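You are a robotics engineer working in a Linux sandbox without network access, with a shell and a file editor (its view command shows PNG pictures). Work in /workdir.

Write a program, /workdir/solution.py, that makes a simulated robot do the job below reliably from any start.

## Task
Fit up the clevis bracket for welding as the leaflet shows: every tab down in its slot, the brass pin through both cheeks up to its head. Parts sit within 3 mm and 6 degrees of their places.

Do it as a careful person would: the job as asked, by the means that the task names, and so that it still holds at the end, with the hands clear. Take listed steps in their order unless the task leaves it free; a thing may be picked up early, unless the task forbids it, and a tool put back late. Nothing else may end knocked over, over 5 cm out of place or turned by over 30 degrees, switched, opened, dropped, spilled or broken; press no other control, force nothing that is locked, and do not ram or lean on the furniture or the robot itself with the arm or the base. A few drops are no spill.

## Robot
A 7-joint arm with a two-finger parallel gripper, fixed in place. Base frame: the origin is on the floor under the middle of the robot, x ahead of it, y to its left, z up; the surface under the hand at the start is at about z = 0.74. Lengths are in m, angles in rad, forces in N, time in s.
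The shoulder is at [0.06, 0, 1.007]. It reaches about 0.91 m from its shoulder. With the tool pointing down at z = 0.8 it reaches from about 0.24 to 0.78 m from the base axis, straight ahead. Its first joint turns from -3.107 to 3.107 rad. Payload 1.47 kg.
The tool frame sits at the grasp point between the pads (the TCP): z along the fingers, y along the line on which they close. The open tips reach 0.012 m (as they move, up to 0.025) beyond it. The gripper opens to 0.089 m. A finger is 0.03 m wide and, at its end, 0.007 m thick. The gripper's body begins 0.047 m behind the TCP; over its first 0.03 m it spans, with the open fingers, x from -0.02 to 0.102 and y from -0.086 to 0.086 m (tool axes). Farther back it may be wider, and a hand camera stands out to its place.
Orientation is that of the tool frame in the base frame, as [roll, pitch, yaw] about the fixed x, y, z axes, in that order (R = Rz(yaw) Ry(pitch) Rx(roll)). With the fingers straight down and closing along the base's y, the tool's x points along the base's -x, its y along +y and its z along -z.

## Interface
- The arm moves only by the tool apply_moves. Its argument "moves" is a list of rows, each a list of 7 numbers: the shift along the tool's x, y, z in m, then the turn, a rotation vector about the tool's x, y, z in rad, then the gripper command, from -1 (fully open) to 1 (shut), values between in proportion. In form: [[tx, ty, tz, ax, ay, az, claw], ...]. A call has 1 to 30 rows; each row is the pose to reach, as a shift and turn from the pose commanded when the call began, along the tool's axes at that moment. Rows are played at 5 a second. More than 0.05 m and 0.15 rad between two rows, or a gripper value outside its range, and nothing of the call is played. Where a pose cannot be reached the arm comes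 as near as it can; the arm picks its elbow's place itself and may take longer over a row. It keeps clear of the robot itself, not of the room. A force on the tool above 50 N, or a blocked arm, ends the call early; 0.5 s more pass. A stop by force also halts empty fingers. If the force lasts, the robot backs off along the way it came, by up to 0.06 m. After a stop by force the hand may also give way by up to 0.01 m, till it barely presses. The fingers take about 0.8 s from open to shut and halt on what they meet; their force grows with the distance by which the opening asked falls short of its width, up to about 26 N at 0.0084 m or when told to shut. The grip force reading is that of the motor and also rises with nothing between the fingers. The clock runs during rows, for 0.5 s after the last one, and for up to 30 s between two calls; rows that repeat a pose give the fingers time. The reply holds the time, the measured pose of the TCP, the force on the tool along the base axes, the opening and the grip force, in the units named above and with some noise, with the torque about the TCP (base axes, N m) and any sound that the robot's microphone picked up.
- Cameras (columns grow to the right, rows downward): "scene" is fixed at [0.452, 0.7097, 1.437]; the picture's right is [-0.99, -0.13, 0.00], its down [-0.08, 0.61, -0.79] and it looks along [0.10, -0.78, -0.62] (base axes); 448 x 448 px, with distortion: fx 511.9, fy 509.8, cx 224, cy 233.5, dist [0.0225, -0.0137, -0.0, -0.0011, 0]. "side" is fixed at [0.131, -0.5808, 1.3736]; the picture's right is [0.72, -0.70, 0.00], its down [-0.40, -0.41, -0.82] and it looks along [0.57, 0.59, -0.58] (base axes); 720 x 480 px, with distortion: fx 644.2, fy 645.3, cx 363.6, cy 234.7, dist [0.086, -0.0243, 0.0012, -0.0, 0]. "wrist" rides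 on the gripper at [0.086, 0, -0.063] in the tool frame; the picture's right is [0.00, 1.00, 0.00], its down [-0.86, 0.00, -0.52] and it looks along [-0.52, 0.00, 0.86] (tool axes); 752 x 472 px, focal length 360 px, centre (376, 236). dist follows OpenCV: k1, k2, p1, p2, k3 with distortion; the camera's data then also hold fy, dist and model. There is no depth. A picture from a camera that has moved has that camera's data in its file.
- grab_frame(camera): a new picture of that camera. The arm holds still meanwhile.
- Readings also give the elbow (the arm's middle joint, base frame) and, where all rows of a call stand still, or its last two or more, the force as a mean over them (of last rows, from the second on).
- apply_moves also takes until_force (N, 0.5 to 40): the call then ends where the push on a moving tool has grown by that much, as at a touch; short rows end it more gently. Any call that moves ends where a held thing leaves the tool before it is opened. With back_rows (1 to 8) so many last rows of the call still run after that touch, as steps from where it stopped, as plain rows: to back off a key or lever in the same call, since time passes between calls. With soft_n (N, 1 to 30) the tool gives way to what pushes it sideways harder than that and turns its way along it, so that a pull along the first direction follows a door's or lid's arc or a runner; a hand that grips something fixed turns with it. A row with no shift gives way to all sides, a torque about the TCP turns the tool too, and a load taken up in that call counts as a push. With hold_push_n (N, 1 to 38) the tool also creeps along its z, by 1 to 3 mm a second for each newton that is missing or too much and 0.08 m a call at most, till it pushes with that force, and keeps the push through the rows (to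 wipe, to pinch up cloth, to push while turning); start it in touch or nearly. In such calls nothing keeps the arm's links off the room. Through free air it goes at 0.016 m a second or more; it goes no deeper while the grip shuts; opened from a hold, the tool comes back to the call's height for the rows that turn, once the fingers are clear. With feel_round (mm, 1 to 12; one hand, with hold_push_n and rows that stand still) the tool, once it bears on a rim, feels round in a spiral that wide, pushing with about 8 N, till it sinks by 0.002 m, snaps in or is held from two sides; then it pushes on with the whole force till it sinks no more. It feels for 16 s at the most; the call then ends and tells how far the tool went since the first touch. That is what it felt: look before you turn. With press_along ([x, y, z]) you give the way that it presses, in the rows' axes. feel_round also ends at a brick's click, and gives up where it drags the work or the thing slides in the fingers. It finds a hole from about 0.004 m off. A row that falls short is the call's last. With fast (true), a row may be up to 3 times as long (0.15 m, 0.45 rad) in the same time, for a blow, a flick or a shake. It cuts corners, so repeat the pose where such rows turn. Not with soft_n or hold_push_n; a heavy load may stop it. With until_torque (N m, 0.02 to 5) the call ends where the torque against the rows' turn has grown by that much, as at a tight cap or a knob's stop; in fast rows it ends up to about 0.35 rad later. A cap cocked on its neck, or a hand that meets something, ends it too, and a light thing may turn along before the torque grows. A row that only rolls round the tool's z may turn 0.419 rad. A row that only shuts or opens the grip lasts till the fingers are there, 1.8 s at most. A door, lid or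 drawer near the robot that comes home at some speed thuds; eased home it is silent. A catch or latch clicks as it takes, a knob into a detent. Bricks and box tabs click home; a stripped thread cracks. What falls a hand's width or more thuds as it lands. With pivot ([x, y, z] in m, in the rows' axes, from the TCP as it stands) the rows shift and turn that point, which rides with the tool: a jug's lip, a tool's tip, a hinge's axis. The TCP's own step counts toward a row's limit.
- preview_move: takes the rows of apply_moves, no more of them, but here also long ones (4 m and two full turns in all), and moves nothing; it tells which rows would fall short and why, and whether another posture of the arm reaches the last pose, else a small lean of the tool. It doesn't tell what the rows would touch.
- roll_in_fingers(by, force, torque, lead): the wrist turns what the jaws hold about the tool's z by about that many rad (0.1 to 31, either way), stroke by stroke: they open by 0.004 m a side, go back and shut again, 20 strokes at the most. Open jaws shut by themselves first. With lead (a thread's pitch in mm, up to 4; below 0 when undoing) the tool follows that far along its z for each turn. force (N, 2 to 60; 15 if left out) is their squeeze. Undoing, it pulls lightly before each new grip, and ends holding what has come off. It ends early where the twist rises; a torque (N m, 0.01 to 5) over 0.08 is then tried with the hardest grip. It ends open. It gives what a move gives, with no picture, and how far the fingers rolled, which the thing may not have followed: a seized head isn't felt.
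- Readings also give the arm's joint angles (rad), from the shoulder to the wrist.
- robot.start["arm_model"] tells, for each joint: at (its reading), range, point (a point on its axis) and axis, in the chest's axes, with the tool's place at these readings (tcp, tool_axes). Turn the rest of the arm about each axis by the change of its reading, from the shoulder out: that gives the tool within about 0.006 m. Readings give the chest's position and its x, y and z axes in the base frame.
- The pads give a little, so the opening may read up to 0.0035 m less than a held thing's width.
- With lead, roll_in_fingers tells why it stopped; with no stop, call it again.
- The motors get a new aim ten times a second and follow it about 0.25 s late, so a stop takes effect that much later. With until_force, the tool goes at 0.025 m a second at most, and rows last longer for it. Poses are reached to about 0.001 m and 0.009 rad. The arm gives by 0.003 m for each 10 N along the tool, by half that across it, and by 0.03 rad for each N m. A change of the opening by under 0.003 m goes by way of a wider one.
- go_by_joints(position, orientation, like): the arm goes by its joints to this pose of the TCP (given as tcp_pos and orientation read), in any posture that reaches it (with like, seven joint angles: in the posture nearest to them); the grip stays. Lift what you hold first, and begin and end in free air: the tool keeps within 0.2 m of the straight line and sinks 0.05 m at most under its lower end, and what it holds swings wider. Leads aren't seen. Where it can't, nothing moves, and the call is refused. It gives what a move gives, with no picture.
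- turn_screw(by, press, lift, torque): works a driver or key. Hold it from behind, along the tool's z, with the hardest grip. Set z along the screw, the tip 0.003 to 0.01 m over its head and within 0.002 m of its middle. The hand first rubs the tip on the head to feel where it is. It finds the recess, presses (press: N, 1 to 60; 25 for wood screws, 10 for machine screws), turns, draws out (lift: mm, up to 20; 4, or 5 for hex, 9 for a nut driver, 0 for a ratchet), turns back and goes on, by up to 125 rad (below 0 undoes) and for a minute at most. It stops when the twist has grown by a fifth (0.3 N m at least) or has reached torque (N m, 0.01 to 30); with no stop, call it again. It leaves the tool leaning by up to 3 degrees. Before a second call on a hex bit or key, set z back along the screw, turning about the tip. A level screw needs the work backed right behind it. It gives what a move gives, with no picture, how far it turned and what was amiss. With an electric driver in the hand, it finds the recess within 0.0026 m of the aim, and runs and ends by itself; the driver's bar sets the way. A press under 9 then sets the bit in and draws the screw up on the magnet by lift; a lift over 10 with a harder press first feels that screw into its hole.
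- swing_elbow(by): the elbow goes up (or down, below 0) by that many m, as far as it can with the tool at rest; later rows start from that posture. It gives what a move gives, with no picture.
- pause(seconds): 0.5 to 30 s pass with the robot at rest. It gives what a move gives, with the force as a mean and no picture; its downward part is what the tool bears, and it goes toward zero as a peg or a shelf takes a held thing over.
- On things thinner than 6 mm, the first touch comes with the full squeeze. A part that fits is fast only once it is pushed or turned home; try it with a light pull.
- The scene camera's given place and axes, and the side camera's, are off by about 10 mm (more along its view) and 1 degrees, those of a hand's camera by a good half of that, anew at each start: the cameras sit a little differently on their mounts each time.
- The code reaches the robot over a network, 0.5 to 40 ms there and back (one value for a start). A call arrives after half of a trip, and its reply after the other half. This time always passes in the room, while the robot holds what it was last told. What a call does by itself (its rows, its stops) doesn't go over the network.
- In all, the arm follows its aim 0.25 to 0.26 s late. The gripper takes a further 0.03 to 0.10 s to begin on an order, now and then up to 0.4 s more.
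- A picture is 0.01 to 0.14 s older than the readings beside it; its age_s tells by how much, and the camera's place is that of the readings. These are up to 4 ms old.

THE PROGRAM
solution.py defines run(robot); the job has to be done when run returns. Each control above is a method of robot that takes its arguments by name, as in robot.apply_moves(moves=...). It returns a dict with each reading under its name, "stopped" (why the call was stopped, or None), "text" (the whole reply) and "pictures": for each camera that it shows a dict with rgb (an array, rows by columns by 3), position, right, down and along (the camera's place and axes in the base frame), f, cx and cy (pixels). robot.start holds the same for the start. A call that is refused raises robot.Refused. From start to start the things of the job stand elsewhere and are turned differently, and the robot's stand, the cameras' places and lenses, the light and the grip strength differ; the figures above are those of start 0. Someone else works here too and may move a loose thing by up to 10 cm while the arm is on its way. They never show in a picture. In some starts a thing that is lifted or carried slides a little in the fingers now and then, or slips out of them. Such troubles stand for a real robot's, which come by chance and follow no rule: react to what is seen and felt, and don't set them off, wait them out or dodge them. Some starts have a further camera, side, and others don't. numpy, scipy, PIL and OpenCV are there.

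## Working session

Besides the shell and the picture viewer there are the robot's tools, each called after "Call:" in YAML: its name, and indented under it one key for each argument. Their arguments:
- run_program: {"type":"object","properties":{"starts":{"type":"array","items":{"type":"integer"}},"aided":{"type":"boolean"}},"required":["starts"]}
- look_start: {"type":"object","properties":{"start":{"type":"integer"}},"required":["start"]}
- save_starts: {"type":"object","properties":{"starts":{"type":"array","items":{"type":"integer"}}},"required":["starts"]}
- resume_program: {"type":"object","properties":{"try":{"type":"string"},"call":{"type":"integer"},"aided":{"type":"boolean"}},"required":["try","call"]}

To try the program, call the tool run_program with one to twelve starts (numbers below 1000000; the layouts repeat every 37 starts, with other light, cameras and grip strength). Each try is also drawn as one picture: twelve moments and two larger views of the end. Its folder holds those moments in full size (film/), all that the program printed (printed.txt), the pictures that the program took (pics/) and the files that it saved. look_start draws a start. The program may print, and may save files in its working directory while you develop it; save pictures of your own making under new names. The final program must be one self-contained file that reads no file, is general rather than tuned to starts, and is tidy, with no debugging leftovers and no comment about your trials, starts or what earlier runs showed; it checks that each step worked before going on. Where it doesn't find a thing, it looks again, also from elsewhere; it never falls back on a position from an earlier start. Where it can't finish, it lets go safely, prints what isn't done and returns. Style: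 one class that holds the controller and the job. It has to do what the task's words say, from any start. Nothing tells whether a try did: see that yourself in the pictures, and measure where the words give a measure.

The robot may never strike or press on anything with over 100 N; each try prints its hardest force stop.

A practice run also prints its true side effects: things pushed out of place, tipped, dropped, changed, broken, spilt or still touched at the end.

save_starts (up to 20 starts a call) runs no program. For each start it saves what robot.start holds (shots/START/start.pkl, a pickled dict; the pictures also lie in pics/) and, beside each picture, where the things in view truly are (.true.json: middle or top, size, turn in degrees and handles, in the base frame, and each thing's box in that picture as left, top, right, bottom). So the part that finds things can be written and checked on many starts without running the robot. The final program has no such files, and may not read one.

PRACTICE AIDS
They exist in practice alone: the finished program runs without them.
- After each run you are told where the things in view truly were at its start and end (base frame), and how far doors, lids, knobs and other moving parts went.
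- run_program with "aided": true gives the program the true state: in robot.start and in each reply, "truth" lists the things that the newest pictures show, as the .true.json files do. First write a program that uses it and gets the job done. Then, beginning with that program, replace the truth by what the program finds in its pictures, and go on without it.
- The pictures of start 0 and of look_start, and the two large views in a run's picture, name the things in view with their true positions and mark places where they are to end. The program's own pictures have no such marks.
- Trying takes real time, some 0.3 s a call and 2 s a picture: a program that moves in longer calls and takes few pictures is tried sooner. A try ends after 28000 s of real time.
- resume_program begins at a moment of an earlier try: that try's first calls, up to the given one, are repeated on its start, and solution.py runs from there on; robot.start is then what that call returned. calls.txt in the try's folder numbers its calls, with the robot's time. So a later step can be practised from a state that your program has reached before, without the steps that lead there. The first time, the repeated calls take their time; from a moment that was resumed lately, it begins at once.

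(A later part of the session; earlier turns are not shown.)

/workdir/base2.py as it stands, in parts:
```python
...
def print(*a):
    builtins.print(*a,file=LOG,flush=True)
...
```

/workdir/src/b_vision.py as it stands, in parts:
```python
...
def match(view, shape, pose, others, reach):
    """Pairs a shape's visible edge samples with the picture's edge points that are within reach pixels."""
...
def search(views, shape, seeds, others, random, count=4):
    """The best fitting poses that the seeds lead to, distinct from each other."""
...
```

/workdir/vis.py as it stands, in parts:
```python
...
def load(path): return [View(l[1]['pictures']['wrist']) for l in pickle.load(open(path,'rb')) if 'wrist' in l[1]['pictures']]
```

```bash
cd /workdir && cat base2.py; cat kin.py
```

```text
import numpy as np, pickle
from scipy.spatial.transform import Rotation as Rot
H=np.pi/2
import builtins
LOG=open('dbg.txt','w')
def print(*a):
    builtins.print(*a,file=LOG,flush=True)
def Rdown(yaw=0,tilt=0,roll=0):
    return Rot.from_euler('z',yaw).as_matrix()@np.diag([-1.,1,-1])@Rot.from_euler('yx',[tilt,roll]).as_matrix()
def claw(w): return float(np.clip(1-2*w/0.089,-1,1))
UP=np.array([0,0,1.])
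class C:
    def __init__(s,robot):
        s.r=robot; s.take(robot.start); s.claw=-1; s.log=[]; s.cp=s.p; s.cR=s.R; s.yaw=0; s.tilt=0
    def take(s,o):
        s.last=o; s.p=np.array(o['tcp_pos']); s.R=Rot.from_euler('xyz',o['orientation']).as_matrix(); s.q=np.array(o['joint angles']); return o
    def move(s,p,yaw=None,tilt=None,step=0.03,hold=0,**k):
        yaw=s.yaw if yaw is None else yaw; tilt=s.tilt if tilt is None else tilt; p=np.array(p,float)
        if abs(yaw-s.yaw)>2.5:
            s.move((s.cp+p)/2,(yaw+s.yaw)/2,(tilt+s.tilt)/2,step)
        n=int(max(1,np.ceil(np.linalg.norm(p-s.cp)/step),np.ceil(np.hypot(yaw-s.yaw,tilt-s.tilt)/0.12)))
        rows=[]
        for t in np.arange(1,n+1)/n:
            R=Rdown(s.yaw+t*(yaw-s.yaw),s.tilt+t*(tilt-s.tilt))
            rows.append([*(s.cR.T@(p-s.cp)*t),*Rot.from_matrix(s.cR.T@R).as_rotvec(),s.claw])
        rows+=rows[-1:]*hold
        s.take(s.r.apply_moves(moves=rows,**k))
        R=Rdown(yaw,tilt); e=s.p-p; w=Rot.from_matrix(s.R@R.T).as_rotvec()
        s.yaw,s.tilt=yaw,tilt
        if s.last['stopped'] or k.get('hold_push_n') or k.get('soft_n') or np.linalg.norm(e)>0.004: s.cp=s.p
        else: s.cp=p
        s.cR=R if np.linalg.norm(w)<0.02 and not k.get('hold_push_n') else s.R
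        print(f"{s.last['time']:.0f} mv",np.round(p,4),'e',(e*1000).round(1),(w*1000).round(0),(s.last['stopped'] or '')[:60],s.last['force'],s.q[[0,2,3,6]].round(2),s.last['width'])
        ex=[l for l in s.last['text'].split('\n') if l.split(':')[0] not in ('time','tcp_pos','orientation','force','torque','width','gripper_force','joint angles','elbow','chest position','chest axes','mean force',"joints allow a turn about the tool's z of") and not l.startswith('stopped')]
        if ex: print('     ',ex)
    def joints(s,p,yaw,like):
        R=Rdown(yaw); s.take(s.r.go_by_joints(position=list(p),orientation=list(Rot.from_matrix(R).as_euler('xyz')),like=like)); s.cp=np.array(p); s.cR=R; s.yaw=yaw; s.tilt=0
    def grip(s,claw,n=1):
        s.claw=claw; s.take(s.r.apply_moves(moves=[[0]*6+[claw]]*n)); print('grip',round(claw,2),s.last['width'],s.last['gripper_force'],s.last['force'],s.p)
    def snap(s,name,cam='wrist'):
        o=s.r.grab_frame(camera=cam); s.log.append((name,o,s.last)); return o
    def align(s,off,goal,n=3):
        for i in range(n):
            e=goal-(s.p+s.R@off)
            if np.linalg.norm(e[:2])<0.0004: break
            s.move(s.cp+[e[0],e[1],0],hold=1)
        print('   aligned',((goal-(s.p+s.R@off))*1000).round(2))
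    def tilt_for(s,p,yaw):
        for t in np.arange(0,0.3,0.01):
            for sg in (1,-1):
                w=p-Rdown(yaw,sg*t)[:,2]*0.247-[0.06,0,1.007]
                if np.hypot(np.hypot(*w[:2])-0.076,w[2])<0.638: return sg*t
    def near(s,name,p):
        T=[t for t in s.snap(name)['truth'] if t['name']==name]
        if not T: print('   NOT SEEN'); return None
        t=min(T,key=lambda t:np.linalg.norm(np.array(t['centre'])-p))
        print('   truth',name,t['centre'],t['yaw'],t['tilt'],'in tool',(s.R.T@(np.array(t['centre'])-s.p)*1000).round(1)); return t
    def plate(s,name,foot,u,gu,gz,yaw0,goal,yaw1):
        tcp=foot+np.array(u)*gu+UP*gz
        tilt=s.tilt_for(tcp+UP*.0,yaw0); print('==',name,'tilt',tilt)
        tcp=tcp-UP*0.05-Rdown(yaw0,tilt)[:,2]*0.025
        s.claw=claw(0.026)
        s.move([tcp[0]-.05,tcp[1],0.9],yaw0,tilt); s.move(tcp+UP*.045)
        s.near(name,foot)
        s.move(tcp,until_force=10)
        s.grip(1,2)
        off=s.R.T@(foot-s.p)
        s.near(name,foot)
        s.move(s.cp+UP*.015,until_force=20)
        s.move([s.cp[0]-.02,s.cp[1],max(0.86+gz,0.9)-.02])
        s.near(name,s.p)
        R=Rdown(yaw1,tilt); t=goal-R@off
        s.move([t[0],t[1],s.cp[2]],yaw1)
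        s.near(name,s.p)
        if s.last['width']<0.003: print('DROPPED'); s.snap('x','scene'); s.snap('x','side'); return False
        out=np.array([0,0 if name[0]=='w' else np.sign(goal[1]-s.B[1])*.004,0]); s.move(t+UP*.05+out); s.move(t+UP*.016+out,until_force=8); s.move(t+UP*.012,hold=1)
        s.align(off,goal+UP*.012)
        s.near(name,s.p)
        s.move(s.cp-UP*.015,until_force=10)
        d=(s.p+s.R@off-goal); print('   foot',(d*1000).round(2))
        if d[2]>0.001:
            s.move(s.cp,hold=3,hold_push_n=12,feel_round=4,press_along=list(s.R.T@-UP))
            d=(s.p+s.R@off-goal); print('   foot after feel',(d*1000).round(2))
        s.grip(claw(0.016),3)
        s.move(s.cp+UP*.05,until_force=10); t=s.near(name,goal)
        s.move([s.cp[0],s.cp[1],.9])
        return True
import numpy as np, pickle
from scipy.spatial.transform import Rotation as Rot
from scipy.optimize import least_squares
class Kin:
    def __init__(s,start):
        m=start['arm_model']; s.q0=np.array(m['at']); s.lim=np.array(m['range']); s.P=np.array(m['point']); s.A=np.array(m['axis']); s.A/=np.linalg.norm(s.A,axis=1)[:,None]
        s.t=np.array(m['tcp']); s.R=np.array(m['tool_axes']).T; s.c=np.array(start['chest position'])
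    def fk(s,q):
        R=np.eye(3); t=np.zeros(3)
        for i in range(7):
            Ri=Rot.from_rotvec(s.A[i]*(q[i]-s.q0[i])).as_matrix()
            t=t+R@(s.P[i]-Ri@s.P[i]); R=R@Ri
        return R@s.t+t+s.c, R@s.R
    def ik(s,p,R,q,w=0.002):
        q=np.clip(q,s.lim[:,0]+0.051,s.lim[:,1]-0.051)
        def f(x):
            a,b=s.fk(x); return np.r_[a-p,0.3*Rot.from_matrix(b@R.T).as_rotvec(),w*(x-q)]
        r=least_squares(f,q,bounds=(s.lim[:,0]+0.05,s.lim[:,1]-0.05))
        return r.x,np.linalg.norm(r.fun[:6])
def Rdown(yaw=0,tilt=0,roll=0):
    return Rot.from_euler('z',yaw).as_matrix()@np.diag([-1.,1,-1])@Rot.from_euler('yx',[tilt,roll]).as_matrix()
if __name__=='__main__':
    st=pickle.load(open('shots/0/start.pkl','rb')); K=Kin(st)
    L=pickle.load(open('runs/005_start0/log.pkl','rb'))
    for n,o,r in L[::2]:
        p,R=K.fk(r['joint angles']); Rm=Rot.from_euler('xyz',r['orientation']).as_matrix()
        print(n,((p-r['tcp_pos'])*1000).round(1),Rot.from_matrix(R@Rm.T).as_rotvec().round(4))
    for s in range(0,37,2):
        d=pickle.load(open(f'shots/{s}/start.pkl','rb')); print(s,d['joint angles'],d['elbow'])
    for p in ([.729,-.331,.79],[.729,-.281,.79],[.675,.393,.83],[.625,.443,.83],[.679,-.331,.79],[.729,-.277,.79]):
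        for tilt in (0,-0.05,-0.1,-0.15):
            out=[]
            for q in ([1.6,-1.2,-1.3,1.3,-1.2,1.6,-2.3],[-1.6,-1.2,1.3,1.3,1.2,1.6,2.3]):
                x,e=K.ik(np.array(p),Rdown(0,tilt),np.array(q),0.0005); out.append(f'{e*1000:.1f} {x.round(2)}')
            print(p,tilt,*out)
```

```bash
cd /workdir && sed -n 1,200p baseline.py | tail -70; ls runs; ls runs/010_start4; cat runs/010_start4/dbg.txt | head -120
```

```text
            e=goal-(s.p+s.R@off)
            if np.linalg.norm(e[:2])<0.0004: break
            s.move(s.cp+[e[0],e[1],0],hold=1)
        print('   aligned',((goal-(s.p+s.R@off))*1000).round(2))
    def tilt_for(s,p,yaw):
        for t in np.arange(0,0.3,0.01):
            for sg in (1,-1):
                w=p-Rdown(yaw,sg*t)[:,2]*0.247-[0.06,0,1.007]
                if np.hypot(np.hypot(*w[:2])-0.076,w[2])<0.638: return sg*t
    def near(s,name,p):
        T=[t for t in s.snap(name)['truth'] if t['name']==name]
        if not T: print('   NOT SEEN'); return None
        t=min(T,key=lambda t:np.linalg.norm(np.array(t['centre'])-p))
        print('   truth',name,t['centre'],t['yaw'],t['tilt'],'in tool',(s.R.T@(np.array(t['centre'])-s.p)*1000).round(1)); return t
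    def plate(s,name,foot,u,gu,gz,yaw0,goal,yaw1):
        tcp=foot+np.array(u)*gu+UP*gz
        tilt=s.tilt_for(tcp+UP*.0,yaw0); print('==',name,'tilt',tilt)
        tcp=tcp-UP*0.05-Rdown(yaw0,tilt)[:,2]*0.025
        s.claw=claw(0.026)
        s.move([tcp[0]-.05,tcp[1],0.9],yaw0,tilt); s.move(tcp+UP*.045)
        s.near(name,foot)
        s.move(tcp,until_force=10)
        s.grip(1,2)
        off=s.R.T@(foot-s.p)
        s.near(name,foot)
        s.move(s.cp+UP*.015,until_force=20)
        s.move([s.cp[0]-.02,s.cp[1],max(0.86+gz,0.9)-.02])
        s.near(name,s.p)
        R=Rdown(yaw1,tilt); t=goal-R@off
        s.move([t[0],t[1],s.cp[2]],yaw1)
        s.near(name,s.p)
        if s.last['width']<0.003: print('DROPPED'); s.snap('x','scene'); s.snap('x','side'); return False
        out=np.array([0,0 if name[0]=='w' else np.sign(goal[1]-s.B[1])*.004,0]); s.move(t+UP*.05+out); s.move(t+UP*.016+out,until_force=8); s.move(t+UP*.012,hold=1)
        s.align(off,goal+UP*.012)
        s.near(name,s.p)
        s.move(s.cp-UP*.015,until_force=10)
        d=(s.p+s.R@off-goal); print('   foot',(d*1000).round(2))
        if d[2]>0.001:
            s.move(s.cp,hold=3,hold_push_n=12,feel_round=4,press_along=list(s.R.T@-UP))
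            d=(s.p+s.R@off-goal); print('   foot after feel',(d*1000).round(2))
        s.grip(claw(0.016),3)
        s.move(s.cp+UP*.05,until_force=10); t=s.near(name,goal)
        s.move([s.cp[0],s.cp[1],.9])
        return True
def run(robot):
    c=C(robot)
    c.joints([0.5,0.05,1.0],H,[0,0.1,0,1.9,0,1.2,1.57])
    T=[t for t in robot.start['truth']+c.snap('a')['truth'] if t['name']=='web plate']
    B=np.array(T[0]['centre'])*[1,1,0]+[-.0005,-.179+.0005,0.757]
    c.B=B; f=B-UP*.015; g=B-UP*.009
    try:
        if not c.plate('web plate',f+[0,.179,0],[0,1,0],0,.009+.012+.05,H,g,H): return
        for y,gy in ((.235,-.022),(.293,.022)):
            if not c.plate('cheek plate',f+[0,y,0],[1,0,0],0,.009+.042+.05,2*H,g+[0,gy,0],2*H): return
        for y,gx,gy in ((-.169,.028,.0455),(-.223,-.028,.0455),(-.277,.028,-.0455),(-.331,-.028,-.0455)):
            if not c.plate('gusset',f+[.0555,y,0],[1,0,0],.002,.009+.013+.05,0,g+[gx,gy,0],H if gy>0 else 3*H): return
        print('== pin')
        pin=B+[-.045,-.212,.008]; tcp=pin+[0,-.0445,.013]
        c.claw=claw(.045)
        c.move([tcp[0],tcp[1],.9],3*H,0); c.move(tcp+UP*.05); c.near('alignment pin',pin)
        c.move(tcp,until_force=10); c.grip(1,2); off=c.R.T@(pin+[0,.048,0]-c.p); c.near('alignment pin',pin)
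        c.move(c.cp+UP*.06); c.near('alignment pin',c.p)
        if c.last['width']<0.003: print('DROPPED'); return
        tip=B+[0,-.031,.05]
        c.move(tip-c.cR@off+[0,-.01,0]); c.move(tip-c.cR@off,hold=1); c.align(off,tip); c.near('alignment pin',c.p)
        c.move(c.cp+[0,.085,0],step=.005,until_force=15)
        print('   tip',((c.p+c.R@off-B)*1000).round(1))
        c.grip(claw(.032),3); c.move(c.cp+UP*.1); c.near('alignment pin',c.p)
    finally:
        pickle.dump(c.log,open('log.pkl','wb'))
003_start5
004_start0
005_start0
006_start0
007_start0
008_start0
009_start1
009_start10
009_start13
009_start2
009_start3
009_start9
010_start11
010_start12
010_start14
010_start39
010_start4
010_start5
010_start50
010_start6
010_start7
010_start8
011_start0
012_start0
012_start1
012_start17
012_start18
012_start3
012_start39
012_start50
012_start7
calls.txt
dbg.txt
film
film.png
log.pkl
pics
printed.txt
solution.py
== web plate tilt 0.0
7 mv [0.5245 0.1795 0.9   ] e [ 0.4  0.  -0.4] [ 0.  2. -1.]  [0.4, -0.7, 0.6] [0.19 0.18 2.04 1.97] 0.0255
8 mv [0.5745 0.1795 0.833 ] e [ 0.2  0.  -0.4] [ 0.  2. -0.]  [-0.8, 0.5, 1.0] [0.2  0.15 1.9  1.96] 0.0255
   truth web plate [0.575, 0.179, 0.763] -90.0 0 in tool [ 0.5 -0.4 69.6]
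11 mv [0.5745 0.1795 0.788 ] e [-0.4 -0.8 -0.1] [-0. -0. -0.]  [0.7, 0.1, 0.5] [0.21 0.14 1.93 1.97] 0.0255
grip 1 0.006 27.0 [1.3, 0.4, -0.3] [0.5744 0.1786 0.788 ]
   truth web plate [0.574, 0.179, 0.764] -90.0 0 in tool [-0.4  0.4 24. ]
13 mv [0.5745 0.1795 0.803 ] e [-1.1 -0.2 -0.3] [ 0.  2. -0.]  [-0.3, -0.1, 0.5] [0.21 0.14 1.93 1.97] 0.006
15 mv [0.5545 0.1795 0.911 ] e [ 0.4  0.3 -1. ] [ 0.  2. -0.]  [0.3, -0.5, -0.9] [0.21 0.15 1.9  1.95] 0.006
   truth web plate [0.555, 0.18, 0.886] -90.0 0 in tool [-0.2 -0.1 24. ]
17 mv [ 5.745e-01 -4.000e-04  9.110e-01] e [ 0.5 -1.   0.2] [-0. -1. -0.]  [-0.9, 1.1, -0.9] [-0.01  0.01  1.95  1.57] 0.006
   truth web plate [0.575, -0.001, 0.886] -90.0 0 in tool [-0.4  0.  25.2]
18 mv [ 5.745e-01 -4.000e-04  8.440e-01] e [-0.7  0.  -0.1] [-0. -1. -0.]  [-0.6, -0.3, -0.1] [-0.01  0.01  2.04  1.57] 0.006
20 mv [ 5.745e-01 -4.000e-04  8.100e-01] e [0.1 0.2 0.5] [-0. -1. -0.]  [-0.1, 0.1, -1.1] [-0.    0.    2.05  1.57] 0.006
21 mv [ 5.745e-01 -4.000e-04  8.060e-01] e [-0.2  0.4 -0. ] [-0. -1. -0.]  [0.1, 0.2, -0.7] [-0.    0.    2.05  1.57] 0.006
22 mv [ 5.746e-01 -8.000e-04  8.060e-01] e [-0.2  0.8  0.1] [-0. -1. -0.]  [0.4, 0.5, -0.7] [-0.    0.    2.05  1.57] 0.006
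23 mv [ 0.5747 -0.0012  0.806 ] e [-0.1 -0.1  0.1] [-0. -1. -0.]  [-0.2, 0.0, -1.1] [-0.    0.    2.05  1.57] 0.006
24 mv [ 5.745e-01 -3.000e-04  8.060e-01] e [-0.  -0.1 -0.2] [-0. -1. -0.]  [0.6, -0.1, -0.7] [-0.    0.    2.05  1.57] 0.006
   aligned [-0.05 -0.    0.2 ]
   truth web plate [0.574, 0.0, 0.781] -90.0 0 in tool [-0.4  0.5 24.8]
25 mv [ 5.745e-01 -3.000e-04  7.910e-01] e [0.8 0.  3. ] [-0. -1. -0.]  [-1.5, -0.4, 5.0] [-0.    0.    2.06  1.57] 0.006
   foot [ 0.85  0.1  -0.  ]
grip 0.64 0.0158 0.0 [0.0, 0.4, 0.0] [ 5.752e-01 -2.000e-04  7.940e-01]
29 mv [ 5.745e-01 -3.000e-04  8.410e-01] e [-0.3  0.2 -0.4] [-0. -1. -0.]  [1.2, -0.4, 0.2] [ 0.   -0.    2.04  1.57] 0.0158
   truth web plate [0.575, 0.0, 0.769] -90.0 0 in tool [-0.1 -0.8 71.6]
30 mv [ 5.745e-01 -3.000e-04  9.000e-01] e [-0.7  0.4  0.4] [-0. -1. -0.]  [0.3, -0.7, 0.9] [ 0.   -0.    1.97  1.57] 0.0158
== cheek plate tilt 0.0
33 mv [0.5245 0.2355 0.9   ] e [-0.5  0.4 -0.3] [-6. -2. -2.]  [-0.2, -0.1, -1.3] [0.19 0.3  1.94 0.54] 0.026
35 mv [0.5745 0.2355 0.863 ] e [ 0.4 -0.4 -0.4] [-4.  0. -5.]  [0.5, -0.2, 0.7] [0.19 0.27 1.78 0.53] 0.026
   truth cheek plate [0.575, 0.235, 0.785] -90.0 0 in tool [ 0.1 -0.2 77.6]
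37 mv [0.5745 0.2355 0.818 ] e [-0.4 -0.2 -0.1] [-4.  0. -5.]  [0.6, -0.1, -0.6] [0.21 0.25 1.82 0.55] 0.026
grip 1 0.0077 27.9 [0.2, 0.1, 0.8] [0.5741 0.2353 0.8181]
   truth cheek plate [0.575, 0.235, 0.785] -90.0 0 in tool [ 0.9  0.2 33.1]
40 mv [0.5745 0.2355 0.833 ] e [-1.1 -0.9 -0.9] [-4. -0.  3.]  [0.1, -0.8, -3.6] [0.2  0.26 1.81 0.53] 0.0077
41 mv [0.5545 0.2355 0.941 ] e [ 0.1 -0.2 -0.1] [-4. -0.  3.]  [-0.2, 0.2, -3.0] [0.19 0.29 1.76 0.51] 0.0077
   truth cheek plate [0.556, 0.235, 0.907] -90.0 0 in tool [ 1.4  0.2 33.9]
43 mv [ 0.5741 -0.022   0.941 ] e [ 0.7  2.2 -0.5] [ 2.  2. -2.]  [-0.6, 1.2, -1.9] [-0.13  0.09  1.9  -0.03] 0.0077
   truth cheek plate [0.576, -0.02, 0.907] -90.0 0 in tool [ 1.3  0.3 33.5]
44 mv [ 0.5741 -0.026   0.8741] e [ 0.3  0.1 -0.7] [ 2.  2. -2.]  [0.3, -0.4, -2.4] [-0.13  0.08  2.   -0.03] 0.0077
46 mv [ 0.5741 -0.026   0.8401] e [-0.3 -0.4 -0.1] [ 2.  4. -2.]  [-0.1, 0.6, -1.7] [-0.13  0.08  2.03 -0.03] 0.0077
47 mv [ 0.5741 -0.022   0.8361] e [-0.6  0.1 -0.3] [ 2.  2. -2.]  [-0.2, 0.0, -3.2] [-0.12  0.08  2.04 -0.02] 0.0077
48 mv [ 0.5748 -0.0222  0.8361] e [-0.2  0.5 -0.4] [ 2.  2. -2.]  [0.8, 0.1, -3.2] [-0.12  0.08  2.03 -0.02] 0.0077
49 mv [ 0.5745 -0.0226  0.8361] e [ 0.3 -0.  -0.5] [ 2.  2. -2.]  [0.4, -0.2, -2.5] [-0.12  0.08  2.03 -0.02] 0.0077
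50 mv [ 0.574  -0.0221  0.8361] e [ 0.8 -0.4 -0.5] [ 2.  2. -2.]  [0.2, -0.6, -2.8] [-0.12  0.08  2.03 -0.02] 0.0077
   aligned [-0.55  0.41  0.5 ]
   truth cheek plate [0.576, -0.023, 0.802] -90.0 0 in tool [ 1.3  0.6 33.6]
51 mv [ 0.574  -0.0221  0.8211] e [ 0.6  0.3 10.2] [ 2.  2. -2.] stopped in row 1: the force on the tool changed by as much a [0.1, -0.7, -3.4] [-0.12  0.08  2.04 -0.02] 0.0077
   foot [0.35 0.29 7.2 ]
54 mv [ 0.5746 -0.0218  0.8313] e [-1.  -0.4 -7.4] [-0. -7.  5.] stopped in row 4: it sank and bears again, or is held from t [-0.8, 0.7, -1.9] [-0.12  0.08  2.05 -0.02] 0.0077
      ['the tool went since the first touch: [-0.001, -0.0003, -0.0075]']
   foot after feel [ 0.03 -0.25 -0.19]
grip 0.64 0.0157 0.0 [0.6, -0.1, 0.1] [ 0.5741 -0.0221  0.8239]
58 mv [ 0.5736 -0.0222  0.8739] e [0.5 0.6 0.2] [-2.  0. -2.]  [-0.4, -0.4, -0.4] [-0.12  0.08  2.   -0.02] 0.0157
   truth cheek plate [0.575, -0.022, 0.791] -90.0 0 in tool [ 0.9  0.3 83.1]
59 mv [ 0.5736 -0.0222  0.9   ] e [-0.1  0.4  0.2] [-2.  2. -2.]  [0.6, 0.7, 0.4] [-0.12  0.08  1.97 -0.02] 0.0157
== cheek plate tilt 0.0
61 mv [0.5245 0.2935 0.9   ] e [ 0.3 -1.   0.7] [-4.  0. -3.]  [0.1, 0.8, 0.3] [0.3  0.29 1.82 0.65] 0.0264
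62 mv [0.5745 0.2935 0.863 ] e [ 0.  -1.2  0.1] [-2.  2. -2.]  [0.7, -0.2, 0.3] [0.3  0.26 1.65 0.62] 0.0264
   truth cheek plate [0.575, 0.293, 0.785] -90.0 0 in tool [ 0.7 -0.8 78.1]
65 mv [0.5745 0.2935 0.818 ] e [-0.4 -0.1 -0.2] [-2.  0. -2.]  [-0.1, 0.5, 0.8] [0.32 0.24 1.69 0.63] 0.0264
grip 1 0.0081 28.7 [-0.2, -0.3, -0.4] [0.5741 0.2935 0.8177]
   truth cheek plate [0.575, 0.293, 0.785] -90.0 1 in tool [ 0.9  0.4 32.7]
67 mv [0.5745 0.2935 0.833 ] e [ 0.  -0.1 -0.2] [-2.  2. -2.]  [-0.2, -0.4, -3.2] [0.31 0.25 1.67 0.63] 0.0081
69 mv [0.5545 0.2935 0.941 ] e [-0.3 -0.1  1.1] [-2.  0. -2.]  [0.9, -0.4, -2.7] [0.31 0.27 1.63 0.61] 0.0081
   truth cheek plate [0.555, 0.293, 0.909] -90.0 1 in tool [ 0.8  0.3 33.1]
72 mv [0.5741 0.0224 0.941 ] e [ 1.1  0.8 -0.1] [-2.  0. -2.]  [-1.1, 0.4, -2.8] [-0.04  0.09  1.9   0.06] 0.0081
   truth cheek plate [0.576, 0.023, 0.908] -90.0 1 in tool [ 0.8  0.1 32.9]
73 mv [0.5741 0.0264 0.8737] e [ 0.2 -0.4 -0.6] [-2.  0. -2.]  [1.1, 0.1, -2.5] [-0.04  0.09  2.    0.08] 0.0081
75 mv [0.5741 0.0264 0.8397] e [-0.3 -0.4 -1.3] [-2.  2. -2.]  [0.0, 0.6, -2.6] [-0.03  0.09  2.03  0.08] 0.0081
76 mv [0.5741 0.0224 0.8357] e [ 0.2  0.3 -1.1] [-2.  0. -2.]  [-0.1, 0.1, -3.0] [-0.04  0.09  2.04  0.08] 0.0081
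   aligned [-0.2 -0.2  1.1]
   truth cheek plate [0.575, 0.023, 0.801] -90.0 1 in tool [ 0.7 -0.4 33.6]
77 mv [0.5741 0.0224 0.8207] e [0.2 0.3 3.1] [-2.  2. -2.]  [-3.2, -0.7, 5.4] [-0.04  0.08  2.04  0.08] 0.0081
   foot [0.05 0.2  0.1 ]
grip 0.64 0.0159 0.1 [-0.5, 0.5, 0.1] [0.5741 0.0228 0.8238]
81 mv [0.5741 0.0224 0.8707] e [0.8 0.5 0.6] [-2.  2. -2.]  [-0.5, 0.5, 0.0] [-0.04  0.09  2.    0.07] 0.0159
   truth cheek plate [0.575, 0.022, 0.791] -90.0 0 in tool [ 0.3  0.8 80.3]
82 mv [0.5741 0.0224 0.9   ] e [-0.1  0.6  0. ] [-2.  2. -2.]  [-0.2, -1.2, -0.6] [-0.04  0.09  1.97  0.07] 0.0159
== gusset tilt 0.0
85 mv [ 0.5781 -0.0731  0.9   ] e [ 0.3  0.2 -0.4] [ 6.  1. -0.]  [0.7, -0.6, -0.2] [-0.01 -0.14  1.93  1.4 ] 0.0259
88 mv [ 0.582  -0.1685  0.9   ] e [ 0.7  0.  -0.1] [ 6. -2.  4.]  [-0.2, 0.8, 0.4] [ 0.03 -0.39  1.82  2.72] 0.0259
90 mv [ 0.632  -0.1685  0.834 ] e [ 0.7  0.3 -0.6] [6. 0. 6.]  [-0.4, 0.2, 1.1] [-0.   -0.34  1.65  2.7 ] 0.0259
   truth gusset [0.629, -0.169, 0.765] 0.0 0 in tool [ 3.7 -1.2 68.4]
92 mv [ 0.632  -0.1685  0.789 ] e [ 0.7  0.7 -0.7] [ 4. -2.  6.]  [0.4, 0.5, -0.4] [-0.01 -0.32  1.67  2.68] 0.0259
grip 1 0.006 27.9 [0.4, -2.7, 0.9] [ 0.6324 -0.1685  0.7891]
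   truth gusset [0.629, -0.169, 0.765] 0.0 0 in tool [ 3.4 -0.5 24.1]
95 mv [ 0.632  -0.1685  0.804 ] e [ 0.4  1.2 -0.5] [ 2. -2.  6.]  [-1.2, 0.2, -1.0] [-0.   -0.34  1.67  2.69] 0.006
96 mv [ 0.612  -0.1685  0.912 ] e [0.2 0.  0.2] [2. 0. 6.]  [-0.1, -0.3, -0.4] [ 0.04 -0.4   1.66  2.72] 0.006
   truth gusset [0.609, -0.168, 0.887] 0.0 0 in tool [ 3.2  0.5 25.2]
99 mv [0.6025 0.0485 0.912 ] e [ 0.2 -1.  -0.1] [ 0. -2.  5.]  [-0.7, 0.0, -0.1] [ 0.17 -0.09  1.82  1.63] 0.006
   truth gusset [0.603, 0.044, 0.887] 90.0 0 in tool [ 3.5 -0.2 24.9]
100 mv [0.6025 0.0525 0.8451] e [-0.  -1.3 -0.9] [ 0. -0.  4.]  [0.7, -1.0, -0.2] [ 0.13 -0.04  1.9   1.65] 0.006
102 mv [0.6025 0.0525 0.8111] e [ 0.2 -0.3 -1. ] [ 2. -2.  4.]  [0.0, -0.3, -1.0] [ 0.13 -0.04  1.92  1.64] 0.006
103 mv [0.6025 0.0485 0.8071] e [ 0.1 -0.9  0. ] [ 2. -2.  4.]  [0.1, 1.0, 0.0] [ 0.13 -0.04  1.92  1.64] 0.006
104 mv [0.6024 0.0493 0.8071] e [ 0.  -0.5 -0.3] [ 2. -2.  4.]  [0.1, -0.5, 0.2] [ 0.13 -0.04  1.92  1.64] 0.006
105 mv [0.6024 0.0489 0.8071] e [-0.  -0.1 -0.3] [ 2. -2.  4.]  [0.1, 1.0, -0.8] [ 0.13 -0.04  1.92  1.64] 0.006
106 mv [0.6025 0.0485 0.8071] e [-0.1  0.3 -0.3] [ 2. -2.  4.]  [0.4, 0.3, -0.1] [ 0.13 -0.04  1.92  1.64] 0.006
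   aligned [ 0.04 -0.4   0.3 ]
   truth gusset [0.603, 0.045, 0.782] 90.0 0 in tool [ 3.9 -0.5 24.8]
107 mv [0.6025 0.0485 0.7921] e [ 1.  -0.3  2.9] [ 0. -2.  4.]  [-2.3, -0.5, 4.6] [ 0.13 -0.04  1.93  1.64] 0.006
   foot [ 1.06 -0.29 -0.1 ]
grip 0.64 0.0163 0.0 [0.2, 0.3, -0.2] [0.6034 0.0482 0.7951]
112 mv [0.6025 0.0485 0.8421] e [1.  0.6 0. ] [ 0. -2.  4.]  [0.2, -0.9, 0.8] [ 0.14 -0.05  1.9   1.64] 0.0163
   truth gusset [0.603, 0.045, 0.771] 90.0 0 in tool [ 4.1  0.6 71.1]
113 mv [0.6025 0.0485 0.9   ] e [ 1.  -1.   0.6] [ 0. -2.  4.]  [0.1, -0.2, 0.3] [ 0.14 -0.06  1.84  1.64] 0.0163
== gusset tilt 0.0
116 mv [ 0.582  -0.2225  0.9   ] e [ 1.   0.8 -0.6] [ 4. -2.  4.]  [-1.1, 0.0, 0.0] [-0.05 -0.41  1.73  2.61] 0.026
117 mv [ 0.632  -0.2225  0.834 ] e [-0.1  0.6 -1.5] [2. 0. 4.]  [-0.1, 0.6, 0.2] [-0.08 -0.37  1.56  2.61] 0.026
   truth gusset [0.629, -0.223, 0.765] 0.0 0 in tool [ 2.9 -1.2 67.5]
120 mv [ 0.632  -0.2225  0.789 ] e [ 0.4  0.6 -0.2] [ 2. -2.  4.]  [0.7, 1.0, 0.1] [-0.09 -0.35  1.58  2.59] 0.026
grip 1 0.0056 27.3 [0.0, -1.7, 0.4] [ 0.6322 -0.2224  0.7887]
   truth gusset [0.629, -0.223, 0.765] 0.0 0 in tool [ 3.2 -0.6 23.7]
122 mv [ 0.632  -0.2225  0.804 ] e [ 1.3  0.  -0.3] [ 2. -2.  4.]  [0.2, 0.2, -0.7] [-0.09 -0.36  1.57  2.59] 0.0056
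124 mv [ 0.612  -0.2225  0.912 ] e [0.6 0.3 0.1] [ 2. -2.  4.]  [0.7, 0.8, 0.2] [-0.05 -0.42  1.57  2.62] 0.0056
   truth gusset [0.609, -0.222, 0.888] 0.0 0 in tool [ 3.6  0.2 24.1]
127 mv [0.5464 0.0483 0.912 ] e [-0.5 -0.2 -0.3] [-2.  1.  2.]  [0.5, -0.2, -0.3] [ 0.2  -0.11  2.06  1.66] 0.0056
   truth gusset [0.546, 0.045, 0.887] 90.0 0 in tool [ 3.1 -0.1 24.7]
128 mv [0.5464 0.0523 0.8447] e [ 0.3 -0.3 -0.1] [-0. -4. -0.]  [1.1, -0.2, 0.1] [ 0.21 -0.1   2.14  1.66] 0.0056
130 mv [0.5464 0.0523 0.8107] e [-0.2  0.7 -0.4] [ 0.  0. -0.]  [0.3, 0.4, 0.1] [ 0.2  -0.1   2.16  1.65] 0.0056
131 mv [0.5464 0.0483 0.8067] e [ 0.6 -0.1 -0.8] [-2.  0. -0.]  [0.4, -0.4, -0.3] [ 0.2  -0.1   2.16  1.64] 0.0056
```

View /workdir/start0/pics/000_scene.png

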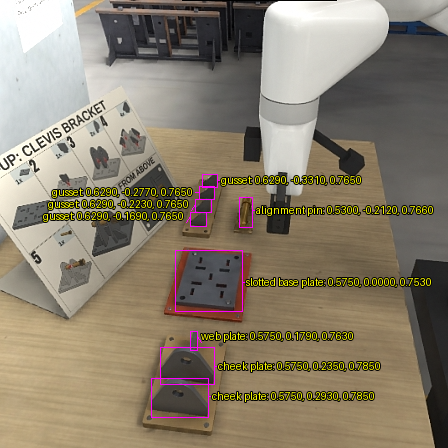

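View /workdir/start0/pics/000_side.png

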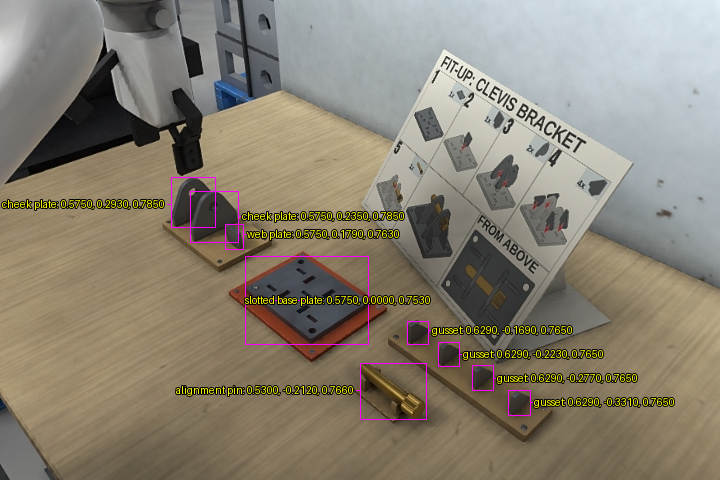

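```bash
cd /workdir && sed -n '/== pin/,$p' runs/010_start7/dbg.txt; for s in 4 5 6 39; do echo "--- $s"; grep -B6 DROPPED runs/010_start$s/dbg.txt | cut -c1-220; done; cat runs/010_start4/printed.txt; sed -n '/^def run/,$p' base2.py
```

```text
== pin
211 mv [ 0.5795 -0.156   0.9   ] e [-0.9  1.1 -0.6] [ 0. -4.  0.]  [-0.6, 0.2, 0.0] [-0.67  0.42  1.86 -1.75] 0.0448
212 mv [ 0.5795 -0.156   0.828 ] e [-1.   0.6  0.3] [-2. -2. -2.]  [0.8, 0.2, -0.2] [-0.64  0.38  1.92 -1.71] 0.0448
   truth alignment pin [0.58, -0.112, 0.766] -91.0 90 in tool [43.5  1.3 62.2]
215 mv [ 0.5795 -0.156   0.778 ] e [-1.8 -0.2  1. ] [-2. -2. -2.]  [0.2, 0.1, 0.2] [-0.62  0.35  1.94 -1.68] 0.0448
grip 1 0.0236 27.7 [3.0, -0.4, -0.1] [ 0.5787 -0.1561  0.7795]
   truth alignment pin [0.579, -0.112, 0.767] -166.0 89 in tool [44.1  0.1 12.4]
217 mv [ 0.5795 -0.156   0.838 ] e [0.3 0.2 0.3] [-2. -2. -2.]  [0.4, 0.0, -1.5] [-0.64  0.38  1.91 -1.72] 0.0236
   truth alignment pin [0.58, -0.111, 0.826] -165.0 89 in tool [44.8  0.1 12.2]
219 mv [ 0.6241 -0.0331  0.8213] e [ 0.5  0.4 -1.7] [-3. -2. -2.]  [0.1, -0.1, -1.8] [-0.44  0.43  1.82 -1.44] 0.0236
220 mv [ 0.6241 -0.0231  0.8213] e [-0.   0.  -0.7] [-3. -2. -2.]  [0.0, 0.4, -1.6] [-0.42  0.44  1.82 -1.42] 0.0236
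   aligned [-0.19  0.01  0.99]
   truth alignment pin [0.624, 0.021, 0.808] -165.0 89 in tool [44.1 -0.2 12.5]
224 mv [0.6241 0.0619 0.8213] e [-0.3 -1.4 -0.5] [-7. -2. -5.]  [2.0, -2.4, -2.4] [-0.29  0.45  1.81 -1.25] 0.0236
   tip [ 0.2 52.5 48.8]
grip 0.28 0.0316 0.0 [0.0, -2.1, 1.0] [0.6232 0.062  0.821 ]
226 mv [0.6241 0.0619 0.9213] e [-1.3  1.  -0.1] [-0. -2. -4.]  [-0.5, -0.4, -0.9] [-0.31  0.5   1.7  -1.31] 0.0316
   truth alignment pin [0.625, 0.102, 0.807] -180.0 90 in tool [ 39.1   1.9 114.2]
--- 4
150 mv [ 0.632  -0.2765  0.804 ] e [ 0.1  1.2 -0.7] [1. 5. 4.]  [-0.1, 1.1, -0.2] [-0.16 -0.4   1.44  2.5 ] 0.0062
152 mv [ 0.612  -0.2765  0.912 ] e [ 0.  -0.2 -0.6] [1. 5. 4.]  [0.6, 0.2, 0.5] [-0.13 -0.46  1.44  2.52] 0.0062
   truth gusset [0.608, -0.277, 0.887] 0.0 0 in tool [ 3.9 -0.3 24.4]
156 mv [ 0.6072 -0.162   0.912 ] e [0.1 0.7 0.1] [-2. -1.  0.]  [0.3, 0.2, -0.8] [-0.22 -0.07  1.7   0.48] 0.0062
161 mv [ 0.6024 -0.0475  0.912 ] e [ 0.9 -1.8  0.1] [ -2.  -6. -49.] stopped in row 20: the held thing left the tool; the command [-0.9, -0.8, -0.3] [-0.34  0.28  1.82 -1.54] 0.0
   truth gusset [0.605, -0.071, 0.779] -121.0 0 in tool [-21.3   2.  133.2]
DROPPED
--- 5
125 mv [ 0.732  -0.1725  0.804 ] e [-0.   0.8  0.4] [ 2. -1.  4.]  [0.2, 0.3, -0.8] [-0.1  -0.28  1.01  2.78] 0.0062
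126 mv [ 0.712  -0.1725  0.912 ] e [ 0.2  0.5 -1.4] [2. 2. 4.]  [0.3, 0.3, -0.3] [-0.12 -0.26  1.02  2.79] 0.0043
      ['heard: thud']
   truth gusset [0.706, -0.171, 0.774] 0.0 0 in tool [  5.9   0.8 136.6]
127 mv [0.6466 0.098  0.912 ] e [ 5.890e+01 -2.373e+02 -2.000e-01] [    7.     2. -1384.] stopped in row 3: the held thing left the tool; the commande [0.2, 1.7, 0.6] [-0.07 -0.24  1.15  2.66] 0.0
   truth gusset [0.706, -0.171, 0.773] 0.0 0 in tool [  5.9 -32.  138.6]
DROPPED
--- 6
10 mv [0.6245 0.2795 0.803 ] e [ 0.8 -0.6  0.7] [-4. -1.  2.]  [-0.1, -0.8, -0.5] [0.32 0.18 1.48 2.12] 0.006
12 mv [0.6045 0.2795 0.911 ] e [ 0.2 -0.1  1.2] [-4.  2.  2.]  [0.2, -0.2, 0.6] [0.33 0.19 1.48 2.11] 0.0
      ['heard: thud']
   truth web plate [0.605, 0.278, 0.773] -90.0 1 in tool [  0.8  -0.5 139.2]
13 mv [0.6251 0.0997 0.911 ] e [-16.2 147.2   1.1] [-7. -2. -0.] stopped in row 3: the held thing left the tool; the commande [0.7, -1.5, -0.4] [0.29 0.17 1.53 2.06] 0.0
   truth web plate [0.605, 0.278, 0.772] -90.0 0 in tool [-32.1   4.1 139.9]
DROPPED
--- 39
   truth cheek plate [0.625, 0.285, 0.785] -90.0 0 in tool [ 0.2  0.  32.5]
39 mv [0.6245 0.2855 0.833 ] e [ 0.3 -0.6  0. ] [-2.  2. -2.]  [0.3, 0.1, -3.0] [0.2  0.36 1.44 0.62] 0.008
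40 mv [0.6045 0.2855 0.941 ] e [ 0.3 -0.6 -0.5] [-2.  0. -2.] stopped in row 4: the held thing left the tool; the commande [-0.2, 0.6, -0.6] [0.2  0.39 1.41 0.61] 0.0
   truth cheek plate [0.625, 0.284, 0.785] -90.0 0 in tool [ 20.2   0.6 155.5]
43 mv [0.6247 0.028  0.9405] e [-1.4  0.3  0.6] [ 1.  2. -0.]  [-0.1, -0.2, -1.0] [-0.18  0.27  1.68  0.12] 0.0
   truth cheek plate [0.625, 0.284, 0.785] -90.0 0 in tool [   2.  -255.6  156.2]
DROPPED
DROPPED gusset 160.8
```

```bash
cd /workdir && cat t6.py; python3 -c "
import pickle
L=pickle.load(open('runs/010_start7/log.pkl','rb'))
print(L[3][2]['text'])
print(L[3][1].keys()); print(L[3][1]['text'][:600]); p=L[3][1]['pictures']['wrist']; print({k:v for k,v in p.items() if k!='rgb'})
print(L[3][1]['truth'][0])
"; grep -h stopped runs/010_start*/dbg.txt | sed 's/.*stopped/stopped/' | cut -c1-62 | sort | uniq -c | sort -rn | head; cat runs/010_start7/calls.txt | head -20
```

```text
from t_common import *
import cProfile
cal=pickle.load(open('cal12.pkl','rb')); rng=np.random.default_rng(0); out=[]
for s in (0,3,7,18):
    L,V=loadrun(f'runs/012_start{s}'); m,b=cal[s]; finish(L,V,m); T=truths(b[:3,3])
    x,y=np.mgrid[.3:.9:.002,-.55:.6:.002]; im=[]
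    for col in ('steel','brass'):
        t=np.array([tint(v,col,np.dstack([x,y,x*0+.765])) for v in V[:8]])
        im.append(((t>0).sum(0)>=2)&((t<-.5).sum(0)==0))
    out.append(np.dstack([im[0]*255,im[1]*255,(t!=0).sum(0)*20]).astype(np.uint8))
cv2.imwrite('v/a.png',cv2.resize(np.vstack([np.hstack(out[:2]),np.hstack(out[2:])]),None,fx=1.6,fy=1.6))
vs=V[:3]; D=[edge_distances(v,[]) for v in vs]; P=T[3].pose@frame(rng.normal(0,.1,(30000,3)),rng.normal(0,.005,(30000,3)))
cProfile.run('merit(vs,D,GUSSET,P,.002)',sort='tottime')
time: 15.4
tcp_pos: [0.6051, 0.2792, 0.9106]
orientation: [-3.14, -0.002, -1.573]
force: [0.3, 0.1, -0.2]
torque: [0.01, 0.01, 0.03]
width: 0.006
gripper_force: 27.2
joint angles: [0.33, 0.538, 0.188, 1.48, -0.108, 1.133, 2.11]
elbow: [0.2393, 0.074, 1.2324]
joints allow a turn about the tool's z of: [1.047, -5.585]
chest position: [0.0003, -0.0001, 1.0069]
chest axes: [[1.0, 0.0, 0.0], [0.0, 1.0, 0.0], [0.0, 0.0, 1.0]]
dict_keys(['stopped', 'text', 'taken', 'truth', 'pictures'])
taken
{'position': array([0.6044, 0.1931, 0.9729]), 'right': array([-1.0e+00,  2.3e-03, -9.0e-04]), 'down': array([0.0014, 0.8571, 0.5152]), 'along': array([ 0.002 ,  0.5151, -0.8571]), 'f': 360.5, 'cx': 376.0, 'cy': 236.0, 'age_s': 0.032}
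{'name': 'cheek plate', 'centre': [0.625, 0.393, 0.785], 'size': [0.008, 0.084, 0.083], 'yaw': -90.0, 'tilt': 0, 'foot_top_z': [0.743, 0.826]}
     11 stopped in row 1: the force on the tool changed by as much a [
      5 stopped in row 4: it sank and bears again, or is held from t [
      2 stopped in row 3: the held thing left the tool; the commande [
      1 stopped in row 4: the held thing left the tool; the commande [
      1 stopped in row 2: the force on the tool changed by as much a [
      1 stopped in row 20: the held thing left the tool; the command [
1 5.3 s go_by_joints
2 5.3 s grab_frame
3 7.7 s apply_moves
4 8.8 s apply_moves
5 8.9 s grab_frame
6 11.2 s apply_moves
7 12.6 s apply_moves
8 12.6 s grab_frame
9 13.9 s apply_moves
10 15.4 s apply_moves
11 15.4 s grab_frame
12 17.4 s apply_moves
13 17.4 s grab_frame
14 18.5 s apply_moves
15 20.4 s apply_moves
16 21.3 s apply_moves
17 21.4 s grab_frame
18 22.5 s apply_moves
19 24.2 s apply_moves
20 26.8 s apply_moves
```

```bash
cd /workdir && cat > t7.py <<'E'
import re,glob,numpy as np
np.set_printoptions(suppress=True,precision=2)
pairs=[];first=[];W=[];seq=[]
for f in glob.glob('runs/010_start*/dbg.txt'):
    L=open(f).read().split('\n'); prev=[]
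    for l in L:
        m=re.match(r'(\d+) mv \[(.*?)\] e \[(.*?)\] \[(.*?)\](.*)',l)
        if m:
            t,p,e,w=int(m[1]),*[np.array(m[i].split(),float) for i in (2,3,4)]
            prev.append((t,p,e,w,'stopped' in m[5]))
        elif 'aligned' in l:
            k=[x for x in prev if abs(x[1][2]-prev[-1][1][2])<1e-5 and x[0]>prev[-1][0]-6]
            first.append(k[0][2]); W.append(k[0][3])
            for a,b in zip(k,k[1:]): pairs.append(np.r_[a[2][:2],b[2][:2],(b[1]-a[1])[:2]*1000])
            seq.append((prev[-1][2],np.array(re.search(r'\[(.*)\]',l)[1].split(),float)))
        elif l.startswith('   foot ['):
            seq[-1]+=(np.array(re.search(r'\[(.*)\]',l)[1].split(),float),prev[-1][2],prev[-1][3])
P=np.array(pairs); F=np.array(first)
print(len(F),'first e std',F.std(0),'mean',F.mean(0),'max',abs(F).max(0),'w',np.std(W,0),abs(np.array(W)).max(0))
print(len(P),'corr',np.corrcoef(P[:,0],P[:,2])[0,1],np.corrcoef(P[:,1],P[:,3])[0,1],P.std(0))
for s in seq:
    if len(s)>2 and s[2][2]>1: print('fail: last e',s[0],'aligned',s[1],'foot',s[2],'e',s[3],'w',s[4])
ok=np.array([np.r_[s[1],s[2]] for s in seq if len(s)>2 and s[2][2]<1]); print(len(ok),ok.std(0),abs(ok).max(0))
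E
python3 t7.py
```

```text
73 first e std [0.74 0.76 0.78] mean [-0.1  -0.12 -0.23] max [2.2 2.  3.2] w [2.18 2.23 2.6 ] [12.  5.  9.]
162 corr 0.7284768431299278 0.783130045479964 [0.71 0.78 0.66 0.74 0.68 2.37]
fail: last e [-0.4  0.2  0.4] aligned [ 0.28  0.2  -0.4 ] foot [ 0.17 -0.08  7.4 ] e [ 0.2  0.4 10.4] w [-7.  0.  0.]
fail: last e [-0.8  0.  -1. ] aligned [0.05 0.65 1.01] foot [-0.45 -0.55  7.59] e [-1.2  0.1 10.6] w [-4.  5. -7.]
fail: last e [ 0.8 -0.4 -0.5] aligned [-0.55  0.41  0.5 ] foot [0.35 0.29 7.2 ] e [ 0.6  0.3 10.2] w [ 2.  2. -2.]
fail: last e [ 0.  -1.3  1. ] aligned [-0.62  0.91 -0.99] foot [ 0.42 -0.61  8.89] e [-0.2 -1.  11.9] w [-2. -2. -5.]
fail: last e [-0.3  1.3 -0.6] aligned [-0.6   0.38  0.59] foot [ 0.7  -0.98  8.91] e [-0.2  0.7 11.9] w [ 1. -2. -2.]
fail: last e [1.5 0.5 0.2] aligned [-0.4 -0.4 -0.2] foot [0.1 0.3 7.7] e [ 1.2  0.4 10.7] w [-2. -3. -2.]
fail: last e [-0.7 -0.9 -0.4] aligned [0.05 0.34 0.4 ] foot [ 0.25 -0.24  4.6 ] e [-0.4 -0.8  7.6] w [-3. -1. -5.]
fail: last e [ 0.4  0.2 -0.1] aligned [ 0.26  0.07 -9.82] foot [ 1.53  2.18 20.02] e [ 2.   2.3 13.1] w [ 3. -6. -7.]
fail: last e [-0.4 -0.1  0.3] aligned [ 0.64 -0.24 -0.31] foot [-0.24  0.54  9.01] e [ 0.   0.2 12. ] w [-12.  -1.  -6.]
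55 [0.32 0.37 0.64 0.44 0.25 0.16] [0.92 0.93 2.7  1.48 0.75 0.4 ]
```

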